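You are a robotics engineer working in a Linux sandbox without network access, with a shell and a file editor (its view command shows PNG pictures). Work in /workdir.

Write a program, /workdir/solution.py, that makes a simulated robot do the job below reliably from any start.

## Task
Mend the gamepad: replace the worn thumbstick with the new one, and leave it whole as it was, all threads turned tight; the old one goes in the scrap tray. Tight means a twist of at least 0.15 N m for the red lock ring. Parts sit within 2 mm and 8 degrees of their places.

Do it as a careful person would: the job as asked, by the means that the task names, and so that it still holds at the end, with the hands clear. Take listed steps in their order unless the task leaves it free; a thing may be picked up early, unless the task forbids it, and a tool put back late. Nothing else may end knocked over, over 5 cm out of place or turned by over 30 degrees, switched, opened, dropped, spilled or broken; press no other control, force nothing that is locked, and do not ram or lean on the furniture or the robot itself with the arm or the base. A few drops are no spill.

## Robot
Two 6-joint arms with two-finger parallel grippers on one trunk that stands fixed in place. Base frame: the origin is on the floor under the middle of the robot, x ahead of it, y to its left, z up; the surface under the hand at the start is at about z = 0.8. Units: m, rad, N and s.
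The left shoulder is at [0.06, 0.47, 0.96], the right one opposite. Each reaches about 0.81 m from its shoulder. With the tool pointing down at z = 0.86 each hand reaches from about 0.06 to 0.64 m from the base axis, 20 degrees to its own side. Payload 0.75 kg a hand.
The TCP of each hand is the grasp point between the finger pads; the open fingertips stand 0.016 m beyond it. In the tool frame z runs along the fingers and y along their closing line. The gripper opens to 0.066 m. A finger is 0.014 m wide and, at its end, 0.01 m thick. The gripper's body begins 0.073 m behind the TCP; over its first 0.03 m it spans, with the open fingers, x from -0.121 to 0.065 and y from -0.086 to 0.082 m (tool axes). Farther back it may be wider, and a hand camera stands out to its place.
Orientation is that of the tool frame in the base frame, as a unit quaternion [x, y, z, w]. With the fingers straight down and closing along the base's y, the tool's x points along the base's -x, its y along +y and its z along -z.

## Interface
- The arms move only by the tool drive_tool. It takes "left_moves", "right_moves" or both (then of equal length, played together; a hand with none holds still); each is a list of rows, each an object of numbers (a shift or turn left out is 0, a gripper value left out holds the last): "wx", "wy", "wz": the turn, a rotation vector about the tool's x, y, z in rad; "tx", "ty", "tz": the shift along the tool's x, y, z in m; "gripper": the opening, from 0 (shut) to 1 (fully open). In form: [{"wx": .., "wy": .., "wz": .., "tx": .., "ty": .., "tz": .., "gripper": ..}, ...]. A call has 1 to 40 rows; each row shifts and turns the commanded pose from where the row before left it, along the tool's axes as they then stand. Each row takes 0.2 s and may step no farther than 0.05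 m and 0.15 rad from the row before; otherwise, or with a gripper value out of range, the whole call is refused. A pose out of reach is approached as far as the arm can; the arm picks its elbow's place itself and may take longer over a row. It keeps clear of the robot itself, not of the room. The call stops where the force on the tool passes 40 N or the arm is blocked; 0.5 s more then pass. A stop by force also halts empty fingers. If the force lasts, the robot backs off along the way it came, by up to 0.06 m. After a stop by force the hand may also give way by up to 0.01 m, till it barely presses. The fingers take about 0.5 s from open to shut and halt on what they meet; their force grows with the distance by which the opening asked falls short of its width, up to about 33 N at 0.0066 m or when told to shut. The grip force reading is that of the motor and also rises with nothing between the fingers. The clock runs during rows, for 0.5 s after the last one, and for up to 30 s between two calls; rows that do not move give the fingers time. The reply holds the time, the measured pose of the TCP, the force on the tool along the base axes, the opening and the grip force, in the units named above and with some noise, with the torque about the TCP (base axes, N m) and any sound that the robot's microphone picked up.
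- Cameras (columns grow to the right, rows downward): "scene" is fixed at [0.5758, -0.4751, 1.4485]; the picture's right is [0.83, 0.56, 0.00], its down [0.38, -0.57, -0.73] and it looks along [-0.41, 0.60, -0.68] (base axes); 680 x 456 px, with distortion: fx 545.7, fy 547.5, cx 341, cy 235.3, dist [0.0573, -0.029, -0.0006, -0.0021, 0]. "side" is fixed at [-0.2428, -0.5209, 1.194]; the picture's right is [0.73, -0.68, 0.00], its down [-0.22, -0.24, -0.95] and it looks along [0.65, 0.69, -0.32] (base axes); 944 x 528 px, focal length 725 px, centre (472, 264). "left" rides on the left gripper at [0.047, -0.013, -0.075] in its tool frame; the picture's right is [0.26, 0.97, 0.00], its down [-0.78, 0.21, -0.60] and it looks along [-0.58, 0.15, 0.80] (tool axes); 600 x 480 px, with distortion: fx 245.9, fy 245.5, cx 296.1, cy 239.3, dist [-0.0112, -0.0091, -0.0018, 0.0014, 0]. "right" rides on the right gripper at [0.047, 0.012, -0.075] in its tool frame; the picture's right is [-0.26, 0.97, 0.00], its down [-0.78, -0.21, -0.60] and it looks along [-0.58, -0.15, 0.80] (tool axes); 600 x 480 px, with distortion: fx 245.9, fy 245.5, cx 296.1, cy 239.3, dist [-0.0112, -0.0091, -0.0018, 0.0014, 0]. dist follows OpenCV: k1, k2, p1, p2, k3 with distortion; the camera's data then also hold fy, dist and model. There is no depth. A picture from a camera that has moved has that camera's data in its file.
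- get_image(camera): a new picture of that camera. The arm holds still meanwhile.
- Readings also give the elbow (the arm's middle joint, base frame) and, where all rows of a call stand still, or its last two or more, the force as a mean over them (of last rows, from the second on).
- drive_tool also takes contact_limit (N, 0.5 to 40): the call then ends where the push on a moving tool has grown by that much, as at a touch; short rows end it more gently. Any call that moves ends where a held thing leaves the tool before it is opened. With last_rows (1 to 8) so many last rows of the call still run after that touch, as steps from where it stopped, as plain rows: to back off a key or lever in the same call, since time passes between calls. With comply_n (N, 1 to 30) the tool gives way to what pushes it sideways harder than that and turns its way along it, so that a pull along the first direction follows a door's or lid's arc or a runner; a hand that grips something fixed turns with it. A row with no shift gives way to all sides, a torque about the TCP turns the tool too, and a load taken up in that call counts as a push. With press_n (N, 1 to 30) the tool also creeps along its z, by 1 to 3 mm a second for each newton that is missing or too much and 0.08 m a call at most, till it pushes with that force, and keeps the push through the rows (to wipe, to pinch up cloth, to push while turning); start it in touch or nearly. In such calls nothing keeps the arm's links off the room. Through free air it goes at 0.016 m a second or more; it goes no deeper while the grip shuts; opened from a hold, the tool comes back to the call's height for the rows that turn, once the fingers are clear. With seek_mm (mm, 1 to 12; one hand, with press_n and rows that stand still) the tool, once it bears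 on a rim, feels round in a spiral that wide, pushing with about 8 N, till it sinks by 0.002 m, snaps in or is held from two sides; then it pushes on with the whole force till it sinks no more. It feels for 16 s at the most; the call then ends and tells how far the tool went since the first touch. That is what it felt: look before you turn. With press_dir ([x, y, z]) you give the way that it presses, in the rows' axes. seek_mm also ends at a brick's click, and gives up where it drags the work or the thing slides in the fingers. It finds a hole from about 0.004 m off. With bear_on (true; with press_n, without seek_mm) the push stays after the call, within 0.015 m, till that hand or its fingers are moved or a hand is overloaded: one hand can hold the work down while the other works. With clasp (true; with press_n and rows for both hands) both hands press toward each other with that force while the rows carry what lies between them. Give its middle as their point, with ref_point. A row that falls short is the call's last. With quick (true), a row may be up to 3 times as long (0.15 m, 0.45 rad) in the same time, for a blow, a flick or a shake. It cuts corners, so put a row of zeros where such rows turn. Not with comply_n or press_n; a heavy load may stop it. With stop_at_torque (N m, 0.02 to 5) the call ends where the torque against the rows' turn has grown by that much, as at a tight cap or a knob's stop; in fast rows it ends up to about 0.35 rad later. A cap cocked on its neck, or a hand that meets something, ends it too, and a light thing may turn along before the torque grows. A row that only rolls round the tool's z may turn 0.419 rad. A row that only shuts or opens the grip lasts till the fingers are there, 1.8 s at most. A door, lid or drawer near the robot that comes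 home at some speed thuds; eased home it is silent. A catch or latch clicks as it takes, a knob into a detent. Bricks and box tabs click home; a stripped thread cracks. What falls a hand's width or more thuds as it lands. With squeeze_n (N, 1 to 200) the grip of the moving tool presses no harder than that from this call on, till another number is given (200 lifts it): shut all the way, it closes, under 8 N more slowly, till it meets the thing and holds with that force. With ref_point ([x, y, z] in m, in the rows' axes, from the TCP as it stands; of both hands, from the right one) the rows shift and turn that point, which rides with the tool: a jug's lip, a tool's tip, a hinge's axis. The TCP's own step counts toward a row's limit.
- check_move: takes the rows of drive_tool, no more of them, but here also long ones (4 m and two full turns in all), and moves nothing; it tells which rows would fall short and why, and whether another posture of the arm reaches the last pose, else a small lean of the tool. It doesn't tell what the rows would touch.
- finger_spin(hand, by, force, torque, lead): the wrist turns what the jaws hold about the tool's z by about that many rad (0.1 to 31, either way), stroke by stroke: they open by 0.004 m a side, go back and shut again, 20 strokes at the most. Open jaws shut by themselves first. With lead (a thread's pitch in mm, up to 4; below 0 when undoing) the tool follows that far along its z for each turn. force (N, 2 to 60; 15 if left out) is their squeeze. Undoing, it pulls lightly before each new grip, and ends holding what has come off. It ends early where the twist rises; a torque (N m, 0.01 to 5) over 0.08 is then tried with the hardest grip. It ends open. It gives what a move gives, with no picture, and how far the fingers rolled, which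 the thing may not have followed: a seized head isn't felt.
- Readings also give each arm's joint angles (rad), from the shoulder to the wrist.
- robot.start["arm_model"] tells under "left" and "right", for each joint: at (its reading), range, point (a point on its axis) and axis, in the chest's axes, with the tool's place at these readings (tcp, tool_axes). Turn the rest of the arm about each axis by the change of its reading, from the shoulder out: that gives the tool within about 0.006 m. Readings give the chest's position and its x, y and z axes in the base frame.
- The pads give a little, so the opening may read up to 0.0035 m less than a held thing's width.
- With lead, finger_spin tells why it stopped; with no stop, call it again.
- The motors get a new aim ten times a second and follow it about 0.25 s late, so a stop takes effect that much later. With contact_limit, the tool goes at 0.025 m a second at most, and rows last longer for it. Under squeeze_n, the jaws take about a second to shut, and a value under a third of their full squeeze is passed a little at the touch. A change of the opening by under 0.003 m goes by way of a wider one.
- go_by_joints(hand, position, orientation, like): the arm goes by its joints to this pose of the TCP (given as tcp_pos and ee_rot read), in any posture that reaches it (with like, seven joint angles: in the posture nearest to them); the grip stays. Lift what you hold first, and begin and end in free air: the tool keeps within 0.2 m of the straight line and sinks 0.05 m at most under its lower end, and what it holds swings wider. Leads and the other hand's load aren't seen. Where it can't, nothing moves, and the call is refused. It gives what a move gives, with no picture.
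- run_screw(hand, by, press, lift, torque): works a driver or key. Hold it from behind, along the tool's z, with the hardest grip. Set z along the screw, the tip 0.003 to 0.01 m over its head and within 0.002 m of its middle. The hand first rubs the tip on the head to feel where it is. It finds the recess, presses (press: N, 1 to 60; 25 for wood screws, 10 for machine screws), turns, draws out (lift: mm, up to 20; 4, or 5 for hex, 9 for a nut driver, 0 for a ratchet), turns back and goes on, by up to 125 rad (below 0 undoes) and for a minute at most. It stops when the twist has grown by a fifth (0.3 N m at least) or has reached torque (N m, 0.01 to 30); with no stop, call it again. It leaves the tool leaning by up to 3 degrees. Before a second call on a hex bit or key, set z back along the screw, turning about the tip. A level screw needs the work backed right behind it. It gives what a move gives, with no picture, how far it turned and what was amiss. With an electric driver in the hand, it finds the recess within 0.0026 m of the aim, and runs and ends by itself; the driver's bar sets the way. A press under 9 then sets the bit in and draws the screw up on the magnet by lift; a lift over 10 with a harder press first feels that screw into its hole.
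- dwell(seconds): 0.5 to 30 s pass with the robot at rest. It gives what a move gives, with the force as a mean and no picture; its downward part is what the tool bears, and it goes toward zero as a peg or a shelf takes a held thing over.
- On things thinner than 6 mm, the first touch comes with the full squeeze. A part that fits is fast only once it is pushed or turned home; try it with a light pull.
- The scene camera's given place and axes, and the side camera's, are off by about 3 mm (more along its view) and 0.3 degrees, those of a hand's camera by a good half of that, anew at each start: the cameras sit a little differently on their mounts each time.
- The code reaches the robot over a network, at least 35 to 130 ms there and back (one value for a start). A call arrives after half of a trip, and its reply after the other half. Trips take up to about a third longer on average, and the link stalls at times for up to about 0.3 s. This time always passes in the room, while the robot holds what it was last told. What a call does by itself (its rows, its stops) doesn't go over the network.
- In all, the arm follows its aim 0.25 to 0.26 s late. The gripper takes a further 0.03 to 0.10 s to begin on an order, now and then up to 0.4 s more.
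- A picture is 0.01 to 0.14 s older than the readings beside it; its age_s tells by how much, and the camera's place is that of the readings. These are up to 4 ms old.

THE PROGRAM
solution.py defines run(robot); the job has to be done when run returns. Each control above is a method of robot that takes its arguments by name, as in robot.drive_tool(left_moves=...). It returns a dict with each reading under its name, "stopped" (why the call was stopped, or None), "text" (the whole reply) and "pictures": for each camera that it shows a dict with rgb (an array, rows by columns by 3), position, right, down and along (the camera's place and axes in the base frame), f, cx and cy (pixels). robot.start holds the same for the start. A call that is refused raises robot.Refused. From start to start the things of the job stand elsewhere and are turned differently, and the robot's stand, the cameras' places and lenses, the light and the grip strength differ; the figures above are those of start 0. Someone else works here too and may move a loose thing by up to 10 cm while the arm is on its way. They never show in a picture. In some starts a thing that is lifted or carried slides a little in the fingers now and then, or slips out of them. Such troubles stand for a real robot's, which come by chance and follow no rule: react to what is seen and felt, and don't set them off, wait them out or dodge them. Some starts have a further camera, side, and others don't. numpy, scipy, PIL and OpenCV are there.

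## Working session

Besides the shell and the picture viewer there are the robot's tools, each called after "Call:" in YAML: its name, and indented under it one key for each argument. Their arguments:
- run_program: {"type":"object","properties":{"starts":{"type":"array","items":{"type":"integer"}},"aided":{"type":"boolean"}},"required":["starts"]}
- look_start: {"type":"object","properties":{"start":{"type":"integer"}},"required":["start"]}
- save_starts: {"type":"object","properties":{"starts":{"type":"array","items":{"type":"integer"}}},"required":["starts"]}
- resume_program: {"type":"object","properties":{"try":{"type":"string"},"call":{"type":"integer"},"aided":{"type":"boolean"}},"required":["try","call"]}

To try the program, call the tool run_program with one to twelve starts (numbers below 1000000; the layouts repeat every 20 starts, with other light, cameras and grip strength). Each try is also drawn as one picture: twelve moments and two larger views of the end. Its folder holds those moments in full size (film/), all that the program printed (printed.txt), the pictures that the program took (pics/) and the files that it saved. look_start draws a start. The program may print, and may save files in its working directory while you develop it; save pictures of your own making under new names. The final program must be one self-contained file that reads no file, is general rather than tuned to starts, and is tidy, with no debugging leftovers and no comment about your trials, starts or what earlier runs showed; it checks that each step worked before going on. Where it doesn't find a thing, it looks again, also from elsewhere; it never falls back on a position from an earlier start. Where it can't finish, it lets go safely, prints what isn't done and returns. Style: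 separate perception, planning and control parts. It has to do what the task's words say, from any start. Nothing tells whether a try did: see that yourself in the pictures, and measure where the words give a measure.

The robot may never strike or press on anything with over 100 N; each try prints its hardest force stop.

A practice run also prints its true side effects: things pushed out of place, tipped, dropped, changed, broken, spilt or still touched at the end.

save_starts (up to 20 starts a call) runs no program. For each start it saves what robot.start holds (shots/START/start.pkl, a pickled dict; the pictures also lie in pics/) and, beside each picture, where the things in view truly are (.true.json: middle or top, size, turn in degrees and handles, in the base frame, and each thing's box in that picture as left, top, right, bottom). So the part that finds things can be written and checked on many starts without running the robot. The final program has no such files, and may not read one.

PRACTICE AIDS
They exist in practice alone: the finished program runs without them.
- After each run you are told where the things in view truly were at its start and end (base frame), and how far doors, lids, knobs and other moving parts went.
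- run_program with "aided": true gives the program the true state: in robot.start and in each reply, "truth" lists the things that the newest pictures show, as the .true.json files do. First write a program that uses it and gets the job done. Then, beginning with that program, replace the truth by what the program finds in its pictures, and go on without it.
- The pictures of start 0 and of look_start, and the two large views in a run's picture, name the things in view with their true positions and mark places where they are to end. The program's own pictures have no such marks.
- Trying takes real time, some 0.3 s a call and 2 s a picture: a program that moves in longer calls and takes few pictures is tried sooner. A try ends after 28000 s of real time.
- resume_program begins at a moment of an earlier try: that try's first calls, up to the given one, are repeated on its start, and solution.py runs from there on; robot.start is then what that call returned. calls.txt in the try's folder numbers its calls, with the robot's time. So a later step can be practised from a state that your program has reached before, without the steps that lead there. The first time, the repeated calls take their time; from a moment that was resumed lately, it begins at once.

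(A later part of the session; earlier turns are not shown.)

```bash
cd /workdir; cat src/f_job.py
```

```text
# ======================================================================================
# The job
# ======================================================================================

TABLE_HEIGHT = 800.0
# From where each hand surveys the table: a point, the camera's bearing and elevation, the distance.
STATIONS = {
    "left": [((0, 80, 0), 90, 70, 230), ((0, 40, 0), 180, 70, 270), ((30, 40, 0), 0, 75, 270), ((10, -30, 0), -90, 70, 190)],
    "right": [((0, -40, 0), -120, 60, 190), ((0, -150, 0), 180, 70, 270), ((0, -170, 0), -90, 75, 240), ((0, -130, 0), 0, 75, 270)]}


class Bench:
    """What is known of the things on the table, and the looking that keeps it true."""

    def __init__(self, rig):
        self.rig = rig
        self.cover, self.ring, self.worn, self.new = make_parts()
        self.pad, self.tray, self.block, self.card = make_furniture(self.cover)
        self.fixture = fixture_solids(), np.eye(4)
        self.mounted, self.loose = [self.worn, self.ring, self.cover], [self.card, self.tray, self.block, self.new]

    def bodies(self, without=None):
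        return [self.fixture] + [thing.body for thing in [self.pad] + self.loose if thing is not without and not thing.lost]

    def furnish(self, without=None):
        """Brings the room up to date. The gamepad goes in a little low, since fingers work right over it."""
        carried = [arm.thing for arm in self.rig.arms]
        bodies = [thing.body for thing in self.loose if not thing.lost and thing is not without and thing not in carried]
        self.rig.room.furnish([self.fixture, (self.pad.solids, raised(self.pad.pose, -4)), *bodies])

    def mount(self, part):
        """From now on a part counts as a piece of the gamepad."""
        self.loose.remove(part)
        self.mounted.append(part)
        self.assemble()

    def unmount(self, part):
        if part in self.mounted:
            self.mounted.remove(part)
            self.loose.append(part)
            part.pose, part.lost = self.pad.pose @ part.seat, False
            self.assemble()

    def assemble(self):
        self.pad.solids = shell_solids() + inner_solids() + [solid for part in self.mounted for solid in part.seated_solids()]

    def offset(self, part):
        """A part's distance from the axis of its seat, its height over the seat and its tilt."""
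        local = inv(self.pad.pose @ part.seat) @ part.pose
        shift = place(local, part.middle) - part.middle
        return norm(shift[:2]), shift[2], slant(local)

    def at_seat(self, part):
        aside, height, tilt = self.offset(part)
        return aside < 5 and height < 10 and tilt < 15 * DEG

    # ---- the first look round

    def locate_pad(self):
        """Finds the gamepad in a picture of the start and lays the world frame under it."""
        pictures, pad = self.rig.robot.start["pictures"], self.pad
        for name in ("scene", "side", "left", "right"):
            if name in pictures:
                view = View(pictures[name], camera_pose(pictures[name]))
                pose = search([view], pad, np.array([400, 60, TABLE_HEIGHT]), pad.cue.stances, pad.cue.span)[1]
                found = fit([view], pad.solids, pose, (10, 10, 3, 0.01, 0.01, 0.2))
                if found.quality > 0.5:
                    base = inv(frame(found.pose[:3, 3]) @ turn(Z, heading(found.pose)))
                    for arm in self.rig.arms:
                        arm.linkage.base = base
                    view.pose, pad.lost = base @ view.pose, False
                    return view
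        raise Trouble("the gamepad was not found")

    def calibrate(self, arm):
        """Looks at the gamepad from the arm's stations to learn where the arm truly is; returns the views."""
        pad, shots, sightings = self.pad, [], []
        for station in STATIONS[arm.side]:
            view, pose = self.look(arm, *station), np.eye(4)
            if len(sightings) < 2:
                pose = search([view], pad, np.zeros(3), turn(Z, np.array([-0.12, 0, 0.12])), (48, 48, 0))[1]
            found = settle_fit([view], pad.solids, pose, (15, 15, 15, 0.1, 0.1, 0.1), reach=10)
            shots.append((view, arm.q))
            if found.quality > CLEAR_FIT:
                sightings.append((arm.q, inv(found.pose) @ arm.pose))
                miss = arm.linkage.calibrate(sightings)
                trace("note", arm.side, "pad", found.quality, untwist(found.pose) * np.repeat([1, 1e3], 3), "miss", miss)
        if len(sightings) < 2:
            raise Trouble(f"the {arm.side} hand did not see the gamepad")
        for view, q in shots:
            view.pose = arm.linkage.pose(q) @ arm.mount
            view.balance()
        arm.gains = np.median([view.gains * np.ones(3) for view, q in shots], 0)
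        return [view for view, q in shots]

    def survey(self):
        first = self.locate_pad()
        first.balance()
        views = [first] + self.calibrate(self.rig.right) + self.calibrate(self.rig.left)
        self.assemble()
        for thing in self.loose:
            self.discover(views, thing, np.zeros(3), 330)
        room = self.rig.room
        room.chart(bare_table(views, room.floor), self.bodies(), room.TALL if self.card.lost else room.SHORT)
        self.furnish()

    # ---- keeping track

    def look(self, arm, point, bearing, elevation, distance):
        """A picture of a point from about the given direction."""
        self.rig.other(arm).park()
        extra = np.repeat([0, 30, 60, 100], len(tool_poses(point)))
        poses = np.tile(tool_poses(point), (4, 1, 1)) @ frame(-(distance + extra)[:, None] * UP)
        toward = place(poses, arm.mount[:3, 3]) - point
        wish = place(turn(Z, bearing * DEG) @ turn(Y, -elevation * DEG), (1, 0, 0))
        off = np.arccos(np.clip(toward @ wish / norm(toward, axis=1), -1, 1))
        arm.travel(poses[arm.choose(poses, 2 * off + extra / 60, arm.opening, 10)])
        return arm.photograph()

    def discover(self, views, thing, centre, reach):
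        pose = find(views, thing, centre, reach, self.bodies(thing))
        if pose is not None:
            thing.pose, thing.lost = pose, False
        return pose is not None

    def seek(self, thing):
        """Looks for a lost thing about its last place, then all over the table."""
        centre = thing.pose[:3, 3] * (1, 1, 0)
        arm = self.rig.left if place(inv(self.rig.left.linkage.base), centre)[1] > -20 else self.rig.right
        views = [self.look(arm, centre, bearing, 65, 140) for bearing in (90, 180, -90)]
        if not self.discover(views, thing, centre, 140):
            views += [self.look(arm, point, bearing + 45, elevation, distance - 40)
                      for arm in self.rig.arms for point, bearing, elevation, distance in STATIONS[arm.side]]
            if not self.discover(views, thing, np.zeros(3), 330):
                raise Trouble(f"the {thing.name} was not found")
        self.furnish()

    def sight(self, arm, *things):
        """Takes a picture and finds in it anew what the hand holds and the given things."""
        view = arm.photograph()
        if arm.thing:
            arm.thing.pose = arm.pose @ arm.held
            pose = refit(view, arm.thing, (3, 1, 3, 0.03, 0.12, 0.06), arm.pose @ frame(FINGERTIP), self.bodies(arm.thing))
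            if pose is None:
                raise Trouble(f"the {arm.thing.name} is not seen between the fingers")
            arm.thing.pose, arm.held = pose, inv(arm.pose) @ pose
        for thing in things:
            spread = (3, 3, 2, 0.02, 0.02, 0.06) if thing in (self.pad, self.tray) else (3, 3, 2, 0.04, 0.04, 0.15)
            pose = refit(view, thing, spread, frame(place(thing.pose, thing.middle)), self.bodies(thing))
            if pose is None:
                thing.lost = thing is not self.pad
                raise Trouble(f"the {thing.name} is not where it was")
            thing.pose = pose
        return view


# How a part is brought down: the heights over its place at which it is lined up, the one at which it rests.
Descent = namedtuple("Descent", "stops rest")
STROKE = 4.4              # one turn of the wrist on the ring
TIGHT = 0.27              # N m, with a margin over what is asked


class Job:
    def __init__(self, robot):
        self.rig = Rig(robot)
        self.bench = bench = Bench(self.rig)
        self.pad, self.cover, self.ring, self.worn, self.new = bench.pad, bench.cover, bench.ring, bench.worn, bench.new
        self.grips = {self.cover: upright_grips([np.pi / 2, -np.pi / 2], 2 * COVER_RADIUS),
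                      self.ring: upright_grips(circle(12), 2 * RING_RADIUS),
                      self.worn: stick_grips(False), self.new: stick_grips(False)}
        self.descents = {self.cover: Descent((27, 11), 1.0), self.ring: Descent((22, 7), 3.5), self.new: Descent((15,), 4.5)}

    @property
    def worker(self):
        """The arm that stands best over the gamepad."""
        return min(self.rig.arms, key=lambda arm: norm(place(arm.linkage.base, arm.linkage.root[:3, 3])[:2]))

    # ---- picking and placing

    def plan(self, thing, grips, places, costs, arms):
        """The arm and the grip that best suit both where a thing is and the places it may go to."""
        self.bench.furnish(thing)
        puts = places[:, None] @ grips.poses
        options = np.stack([np.broadcast_to(thing.pose @ grips.poses, puts.shape), puts], 2).reshape(-1, 2, 4, 4)
        costs = (grips.costs + (costs * np.ones(len(places)))[:, None]).ravel()
        cost, number, arm = min(((*arm.cheapest(options, costs, grips.width + 13), arm) for arm in arms), key=lambda item: item[0])
        self.bench.furnish()
        if number is None:
            raise Trouble(f"no hand can take hold of the {thing.name}")
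        trace("note", "plan", thing.name, arm.side, cost, options[number, 0], options[number, 1])
        return arm, grips.poses[number % len(grips.poses)]

    def take_hold(self, arm, thing, grip, width):
        """Brings the open fingers down about a thing, looking twice on the way, and shuts them."""
        watched = (self.pad, thing) if self.bench.at_seat(thing) else (thing,)
        arm.set_opening(FULL_OPENING)
        arm.travel(arm.above(thing.pose @ grip, 35))
        self.bench.sight(arm, *watched)
        arm.settle(raised(thing.pose @ grip, 25), 1.5)
        self.bench.sight(arm, *watched)
        arm.set_opening(width + 13)
        self.close_on(arm, thing.pose @ grip, width)

    def close_on(self, arm, pose, width):
        arm.settle(raised(pose, 12), 1.0)
        arm.line(pose, pace=4)
        if arm.miss(pose) > 4:
            raise Trouble("something is in the way of the fingers")
        if arm.miss(pose) > 0.8:
            arm.settle(pose, 0.8, 2)
        arm.grip(width)

    def pick(self, arm, thing, grip, width):
        """Takes a thing and lifts it, making sure that the gamepad does not come along."""
        self.take_hold(arm, thing, grip, width)
        start, seated = arm.pose, self.bench.at_seat(thing)
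        arm.thing, arm.held = thing, inv(grip)
        self.bench.furnish()
        if seated:
            arm.line(raised(start, 8), force=2, pace=2)
            self.bench.sight(arm, self.pad)
            trace("truth", thing.name)
            if self.pad.pose[2, 3] > 3 or self.bench.offset(thing)[1] < 4.5:
                arm.line(start, force=0, pace=2)
                thing.pose, self.pad.pose = arm.pose @ arm.held, raised(self.pad.pose, -self.pad.pose[2, 3])
                arm.release()
                raise Trouble(f"the {thing.name} did not come free")
            centred = thing.pose.copy()
            centred[:2, 3] = (self.pad.pose @ thing.seat)[:2, 3]
            arm.settle(centred @ inv(arm.held), 0.7, 2)
            start = centred @ inv(arm.held)
        arm.line(raised(start, 20), pace=3)
        arm.rise()

    def fetch(self, thing, places, costs):
        """The arm that holds a thing, after picking it up if need be."""
        arm = next((arm for arm in self.rig.arms if arm.thing is thing), None)
        if arm is None:
            grips = self.grips[thing]
            arm, grip = self.plan(thing, grips, places, costs, self.rig.arms)
            self.rig.other(arm).park()
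            self.pick(arm, thing, grip, grips.width)
        return arm

    def put(self, arm, base, places, costs, descent, within=0.5):
        """Sets the held thing down at the best of some places, given on a base or else on the table."""
        thing, watched = arm.thing, [base] if base else []

        def goal(local, height):
            return raised((base.pose if base else np.eye(4)) @ local, height) @ inv(arm.held)

        self.bench.sight(arm)
        local = places[arm.choose(goal(places, descent.rest), costs, arm.opening + 13, -2)]
        arm.travel(arm.above(goal(local, 0)))
        self.bench.sight(arm, *watched)
        for height in descent.stops:
            for _ in range(4):
                arm.settle(goal(local, height), within, pace=3 if height < descent.stops[0] else 10)
                self.bench.sight(arm, *watched)
                if arm.miss(goal(local, height)) < 1.3 * within:
                    break
        trace("truth", thing.name)
        arm.line(goal(local, descent.rest), force=-2, pace=2)
        thing.pose = arm.pose @ arm.held
        arm.release()
        arm.line(raised(arm.pose, 25), pace=6)
        self.bench.furnish()
        trace("truth", thing.name)

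    def set_aside(self, thing):
        """Lays a thing on a free part of the table."""
        self.bench.furnish(thing)
        places, costs = self.rig.room.free_places(thing)
        arm = self.fetch(thing, places[np.argsort(costs)[:1500]], np.sort(costs)[:1500])
        self.put(arm, None, places, costs, Descent((8,), -0.5), 1.5)
        self.bench.sight(arm, thing)
        arm.rise()

    def is_aside(self, thing):
        on_table = place(thing.pose, thing.points)[:, 2].min() < 8
        return on_table and all(arm.thing is not thing for arm in self.rig.arms)

    def set_in(self, part, spins, costs=0.0):
        """Brings a part to its seat and lets it rest there."""
        places = part.seat @ turn(Z, spins)
        arm = self.fetch(part, raised(self.pad.pose @ places, self.descents[part].rest), costs)
        self.put(arm, self.pad, places, costs, self.descents[part])
        self.bench.sight(arm, self.pad, part)
        trace("note", "offset", *self.bench.offset(part))
        arm.rise()
        if not self.bench.at_seat(part):
            raise Trouble(f"the {part.name} missed its seat")

    def push_home(self, part, point, spins, force):
        """Presses a part into its seat with the shut fingers; tells whether it clicked."""
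        arm = self.worker
        self.rig.other(arm).park()
        poses = turn(Z, heading(self.pad.pose) + spins) @ DOWN @ frame(-FINGERTIP)
        pose = poses[arm.choose(frame(place(part.pose, point) + 25 * UP) @ poses, 0.0, 0)]
        arm.set_opening(FULL_OPENING)
        arm.travel(arm.above(frame(place(part.pose, point)) @ pose, 20))
        self.bench.sight(arm, self.pad, part)
        arm.set_opening(0)
        arm.press(frame(place(part.pose, point)) @ pose, force)
        clicked = bool(self.rig.heard)
        part.pose = raised(part.pose, place(arm.pose, FINGERTIP)[2] - place(part.pose, point)[2])
        trace("note", "pressed", *self.bench.offset(part))
        arm.line(raised(arm.pose, 20))
        arm.set_opening(FULL_OPENING)
        self.bench.sight(arm, self.pad, part)
        trace("note", "offset", *self.bench.offset(part))
        trace("truth", part.name)
        arm.rise()
        return clicked

    # ---- the ring and the worn stick

    def turn_ring(self, angle, torque=None):
        """One stroke of the wrist on the ring. Returns the twist if it came up against the torque."""
        arm, felt = self.worker, None
        self.rig.other(arm).park()

        def grip():
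            aside, height, _ = self.bench.offset(self.ring)
            pose = frame(place(self.pad.pose, (*WELL, RING_SEAT + max(height, 0) + TIP_HEIGHT + FINGERTIP[2]))) @ DOWN
            return pose @ turn(Z, -angle / 2 - arm.linkage.sense * arm.linkage.solve(pose)[5])

        arm.set_opening(2 * RING_RADIUS + 12)
        if norm(arm.pose[:3, 3] - grip()[:3, 3]) < 25:
            arm.roll(-angle / 2 - arm.linkage.sense * arm.q[5])
        else:
            arm.travel(arm.above(grip()))
            self.bench.sight(arm, self.pad, self.ring)
        arm.settle(raised(grip(), 14), 1.5)
        self.bench.sight(arm, self.pad, self.ring)
        trace("note", "offset", *self.bench.offset(self.ring))
        self.close_on(arm, grip(), 2 * RING_RADIUS)
        try:
            arm.roll(angle, force=-3 * np.sign(angle), **({"stop_at_torque": torque} if torque else {}))
        except Stopped as reason:
            if "torque" not in str(reason):
                raise
            felt = arm.wring(TIGHT)
        arm.release()
        arm.line(raised(arm.pose, 14))
        trace("truth", self.ring.name)
        return felt

    def hold_down(self, arm):
        """Leans on the gamepad's shell with the shut fingers, on the arm's own side and well clear of the keys."""
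        point = np.array([-13, 54 if arm is self.rig.left else -52, PAD_TOP])
        stances = tool_poses((0, 0, 0), (40, 50)) @ frame(-FINGERTIP)
        stances = frame(-place(stances, hand_points(0))[..., 2].min(-1)[:, None] * UP) @ stances
        poses = frame(place(self.pad.pose, point)) @ stances
        away = norm(place(backed(poses, 100), FINGERTIP)[:, :2] - WELL, axis=1)
        stance = stances[arm.choose(poses, -away / 30, 0)]
        self.rig.other(arm).park()
        arm.set_opening(FULL_OPENING)
        arm.travel(arm.above(frame(place(self.pad.pose, point)) @ stance))
        self.bench.sight(arm, self.pad)
        arm.set_opening(0)
        arm.press(frame(place(self.pad.pose, point)) @ stance, 16)

    # ---- the steps

    def remove_cover(self):
        self.bench.unmount(self.cover)
        if not self.is_aside(self.cover):
            self.set_aside(self.cover)

    def remove_ring(self):
        strokes = 4 if self.ring in self.bench.mounted else 1
        self.bench.unmount(self.ring)
        if self.bench.at_seat(self.ring) and not self.worker.thing:
            for _ in range(strokes):
                self.turn_ring(-STROKE)
            self.worker.rise()
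        if not self.is_aside(self.ring):
            self.set_aside(self.ring)

    def pull_stick(self):
        worn, grips = self.worn, stick_grips(True)
        self.bench.unmount(worn)
        if self.bench.at_seat(worn) and all(arm.thing is None for arm in self.rig.arms):
            places, costs = tray_places(worn)
            places = self.bench.tray.pose @ places
            puller = self.plan(worn, grips, places, costs, self.rig.arms)[0]
            holder = self.rig.other(puller)
            self.hold_down(holder)
            self.pick(puller, worn, self.plan(worn, grips, places, costs, [puller])[1], grips.width)
            holder.line(raised(holder.pose, 10), pace=4)
            holder.line(backed(holder.pose, 60))
            holder.park()

    def scrap_stick(self):
        worn, tray = self.worn, self.bench.tray
        self.pull_stick()
        places, costs = tray_places(worn)
        arm = self.fetch(worn, tray.pose @ places, costs)
        self.put(arm, tray, places, costs, Descent((10,), 0.0), 2.5)
        arm.rise()
        arm.set_opening(FULL_OPENING)
        view = self.bench.sight(arm, tray)
        self.bench.loose.remove(worn)

    def plug_stick(self):
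        new, spins = self.new, circle(4)
        costs = np.zeros(4)
        if self.bench.at_seat(new) and all(arm.thing is None for arm in self.rig.arms):
            costs[abs(wrapped(spins - heading(inv(self.pad.pose) @ new.pose), np.pi)) < np.pi / 4] = np.inf
        self.set_in(new, spins, costs)
        self.push_home(new, STICK_HEIGHT * UP, circle(12), 16)
        if self.bench.offset(new)[1] > 2:
            raise Trouble("the new thumbstick did not go in")
        self.bench.mount(new)

    def screw_ring(self):
        ring = self.ring
        self.set_in(ring, circle(12))
        for _ in range(8):
            felt = self.turn_ring(STROKE, 0.12)
            if felt is not None and felt > TIGHT:
                break
        self.bench.sight(self.worker, self.pad, ring)
        self.worker.rise()
        trace("note", "offset", *self.bench.offset(ring))
        self.bench.mount(ring)

    def close_cover(self):
        cover = self.cover
        self.set_in(cover, np.zeros(1))
        self.push_home(cover, np.array([0, 2, COVER_HEIGHT]), np.array([np.pi / 2, -np.pi / 2]), 24)
        self.bench.mount(cover)

    # ---- the whole

    def recover(self):
        """After trouble: frees the hands that carry nothing, lifts them, and finds what is lost."""
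        for arm in self.rig.arms:
            thing = arm.thing
            if thing and arm.opening < self.grips[thing].width - 6:
                thing.pose, thing.lost, arm.thing = arm.pose @ arm.held, True, None
            if not arm.thing and arm.opening > 5:
                arm.release()
            arm.rise()
        for thing in (self.bench.tray, self.cover, self.ring, self.worn, self.new):
            if thing.lost and thing in self.bench.loose:
                self.bench.seek(thing)

    def attempt(self, step, tries=6):
        for number in range(tries):
            try:
                if number:
                    self.recover()
                return step()
            except Trouble as trouble:
                print(f"{step.__name__.replace('_', ' ')}: {trouble}")
                trace("note", "TROUBLE", trouble)
        raise Trouble("too many tries")

    def run(self):
        self.bench.survey()
        for step in (self.remove_cover, self.remove_ring, self.scrap_stick, self.plug_stick, self.screw_ring, self.close_cover):
            trace("stage", step.__name__)
            self.attempt(step, 3)
        trace("stage", "end")
        for arm in self.rig.arms:
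            arm.park()


def run(robot):
    job = Job(robot)
    trace("job", job)
    job.run()
```

```bash
cd /workdir; cat dev/build.py dev/hooks.py dev/dv.py; ls dev runs
```

```text
import glob,re,sys,os
def source():
    return '\n\n'.join(open(f).read().strip()+'\n' for f in sorted(glob.glob('/workdir/src/[a-g]_*.py')))
def final():
    return ''.join(l for l in source().splitlines(True) if not re.match(r'\s*trace\(',l))
if __name__=='__main__':
    mode=sys.argv[1] if len(sys.argv)>1 else 'dev'
    open('/workdir/dev/prog.py','w').write(source()+'\n\ndef trace(*a,**k): pass\n')
    if mode=='final': open('/workdir/solution.py','w').write(final())
    if mode=='dev': open('/workdir/solution.py','w').write(source()+'\n\n'+open('/workdir/dev/hooks.py').read().replace('#OPTIONS',' ; '.join(sys.argv[2:])))
# ---- development hooks (not part of the final program)
import pickle as _pk, time as _tm, traceback as _tb, os as _os, glob as _gl
REPLAY=None; UPTO=0; OFFLINE=False; STOP=None
#OPTIONS
np.set_printoptions(precision=1, suppress=True, linewidth=200)
_run=run
def _pack(r):
    r=dict(r)
    if r.get('pictures'): r['pictures']={k:dict(p,rgb=cv2.imencode('.png',p['rgb'])[1]) for k,p in r['pictures'].items()}
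    return r
def _unpack(r):
    r=dict(r)
    if r.get('pictures'): r['pictures']={k:dict(p,rgb=cv2.imdecode(p['rgb'],1)) for k,p in r['pictures'].items()}
    return r
class EndOfLog(BaseException): pass
class Logged:
    def __init__(s,robot,old=None,upto=0):
        s.robot=robot; s.old=old; s.upto=upto; s.n=0; s.truth={}; s.warned=False
        s.Refused=robot.Refused if robot else type('Refused',(Exception,),{})
        s.start=_unpack(old[0][2]) if old else robot.start
        s.log=[('start',{},_pack(s.start))]; s.note(s.start)
    def note(s,r):
        for t in r.get('truth') or []: s.truth[t['name']]=t
        if 'left_tcp_pos' in r: s.last=r
    def __getattr__(s,name):
        def call(**kw):
            s.n+=1
            if s.old and s.n<=s.upto:
                if s.n>=len(s.old): raise EndOfLog()
                nm,okw,r=s.old[s.n]
                if nm!=name or (okw!=kw and not s.warned and not _same(okw,kw)):
                    s.warned=True; _say('REPLAY DIFFERS at',s.n,nm,name)
                    if nm!=name: raise EndOfLog()
                r=_unpack(r)
            elif s.robot is None: raise EndOfLog()
            else: r=getattr(s.robot,name)(**kw)
            s.log.append((name,kw,_pack(r))); s.note(r)
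            if r.get('heard'): _say('HEARD',r['heard'])
            return r
        return call
def _same(a,b):
    if isinstance(a,dict): return a.keys()==b.keys() and all(_same(a[k],b[k]) for k in a)
    if isinstance(a,list): return len(a)==len(b) and all(_same(x,y) for x,y in zip(a,b))
    return abs(a-b)<2e-5 if isinstance(a,float) else a==b
_L=None; _J=None; _OUT=None; _VIEWS=[]; _HOOK=None
def _fmt(x):
    if isinstance(x,(float,np.floating)): return f'{x:.2f}'
    if isinstance(x,np.ndarray) and x.shape==(4,4): return f'{x[:3,3]} h{heading(x)/DEG:.1f} s{slant(x)/DEG:.1f}'
    return str(x)
def _say(*a):
    print(_L.n,*map(_fmt,a),file=_OUT,flush=True)
def trace(kind,*a):
    global _J
    if _HOOK: _HOOK(kind,*a)
    if kind=='job': _J=a[0]
    elif kind=='view': a[0].n=_L.n; a[0].side=a[1].side; a[0].opening=a[1].opening; _VIEWS.append(a[0]) if OFFLINE else None; _say(' pic',a[1].side)
    elif kind=='move':
        arm,force,stopped=a; P=arm.pose; G=arm.linkage.pose(arm.goal); r=_L.last
        _say('  ',arm.side[0],P[:3,3],f'h{wrapped(heading(P)-np.pi)/DEG:.0f} l{lean_of(P)/DEG:.0f}','err',P[:3,3]-G[:3,3],'' if force is None else f'push{force:.0f}','F',np.array(r[arm.side+'_ft_force']),f'op{arm.opening:.1f}',stopped or '')
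    elif kind=='truth':
        t=_L.truth.get({'cover':'black oval cover','lock ring':'red lock ring','gamepad':'white gamepad'}.get(a[0],a[0])); c=_L.start.get('truth') and [x for x in _L.start['truth'] if x['name']=='black oval cover']
        if t and c: _say('TRUTH',a[0],(np.array(t['centre'])-np.r_[c[0]['centre'][:2],.8])*1e3,t['yaw']+90,t['tilt'])
    elif kind=='stage':
        _say('=====',*a)
        if STOP and a[0]==STOP: raise EndOfLog()
    else: _say(*a)
def run(robot):
    global _L,_OUT
    old=_pk.load(open(_gl.glob(f'/workdir/runs/{REPLAY}*/log.pkl')[0] if not REPLAY.endswith('.pkl') else REPLAY,'rb')) if REPLAY else None
    _L=Logged(robot,old,UPTO); _OUT=None if OFFLINE else open('trace.txt','w'); t0=_tm.time(); c0=_tm.process_time()
    try: _run(_L)
    except EndOfLog: pass
    except Exception:
        _tb.print_exc(); _tb.print_exc(file=_OUT) if _OUT else None
    if not OFFLINE:
        _pk.dump(_L.log,open('log.pkl','wb')); print('calls',_L.n,'pics',sum(l[0]=='get_image' for l in _L.log),'real',round(_tm.time()-t0),'cpu',round(_tm.process_time()-c0),'sim',_L.last['t'])
import sys,pickle,glob,json,time
sys.path.insert(0,'/workdir/dev')
import prog
from prog import *
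from vis import tile,save,truth
np.set_printoptions(precision=2, suppress=True, linewidth=190)
def start(i): return pickle.load(open(f'/workdir/shots/{i}/start.pkl','rb'))
def campose(p): return from_axes(p['position'],[p['right'],p['down'],p['along']])
def draw(view,solids,pose,others=(),sc=3,pad=20,gamma=.7,ground=WOOD):
    E=outline(view,solids,pose,others,ground)
    if len(E.points)<3: return view.rgb
    t,q=match(view,E,2); good=(norm(t-E.pixels,axis=1)<1)&(q>.5)
    lo=np.maximum(E.pixels.min(0).astype(int)-pad,0); hi=E.pixels.max(0).astype(int)+pad
    im=view.rgb[lo[1]:hi[1],lo[0]:hi[0]]; im=(255*(im/255.)**gamma).astype(np.uint8); im=cv2.resize(im,None,fx=sc,fy=sc,interpolation=cv2.INTER_CUBIC)
    for u,g in zip(E.pixels,good): cv2.circle(im,tuple(((u-lo+.5)*sc*8-4).astype(int)),8,(0,255,0) if g else (255,0,0),-1,cv2.LINE_AA,3)
    return im
def replay(run,upto=10**9,stop=None,hook=None,quiet=True,src=None):
    """re-runs the current source on a logged try; returns its globals"""
    import build,io,contextlib
    g={'__name__':'sol'}
    code=(src or build.source())+'\n\n'+open('/workdir/dev/hooks.py').read().replace('#OPTIONS',f'REPLAY={run!r}; UPTO={upto}; OFFLINE=True; STOP={stop!r}')
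    exec(compile(code,'sol','exec'),g); g['_HOOK']=hook
    buf=io.StringIO()
    with contextlib.redirect_stdout(buf if quiet else sys.stdout): g['run'](None)
    g['out']=buf.getvalue(); return g
dev:
__pycache__
ba.py
build.py
cam.py
ctl0.py
ctl1.py
dv.py
fingermodel.py
hooks.py
inner.pkl
kin.py
models.py
mont.py
padba.pkl
padmodel.py
plan0.py
prog.py
survey.pkl
t1.py
t10.py
t11.py
t12.py
t13.py
t14.py
t15.py
t2.py
t3.py
t4.py
t5.py
t6.py
t7.py
t8.py
t9.py
u1.py
u2.py
u3.py
u4.py
u5.py
u6.py
u7.py
u8.py
v1.py
v2.py
v3.py
v4.py
v5.py
v6.py
v7.py
vis.py
vis_old.py

runs:
002_start0
003_start0
003_start7
004_start0
005_start0
006_start0
007_start0
008_start0
009_start0
010_start0
011_start0
012_start0
013_start0
014_start0
015_start0
016_start0
017_start0
018_start0
019_start0
020_start0
021_start0
021_start3
022_start0
023_start12
023_start3
024_start15
024_start16
024_start2
024_start9
025_start1
025_start17
025_start19
025_start8
026_start0
026_start14
026_start17
026_start8
```

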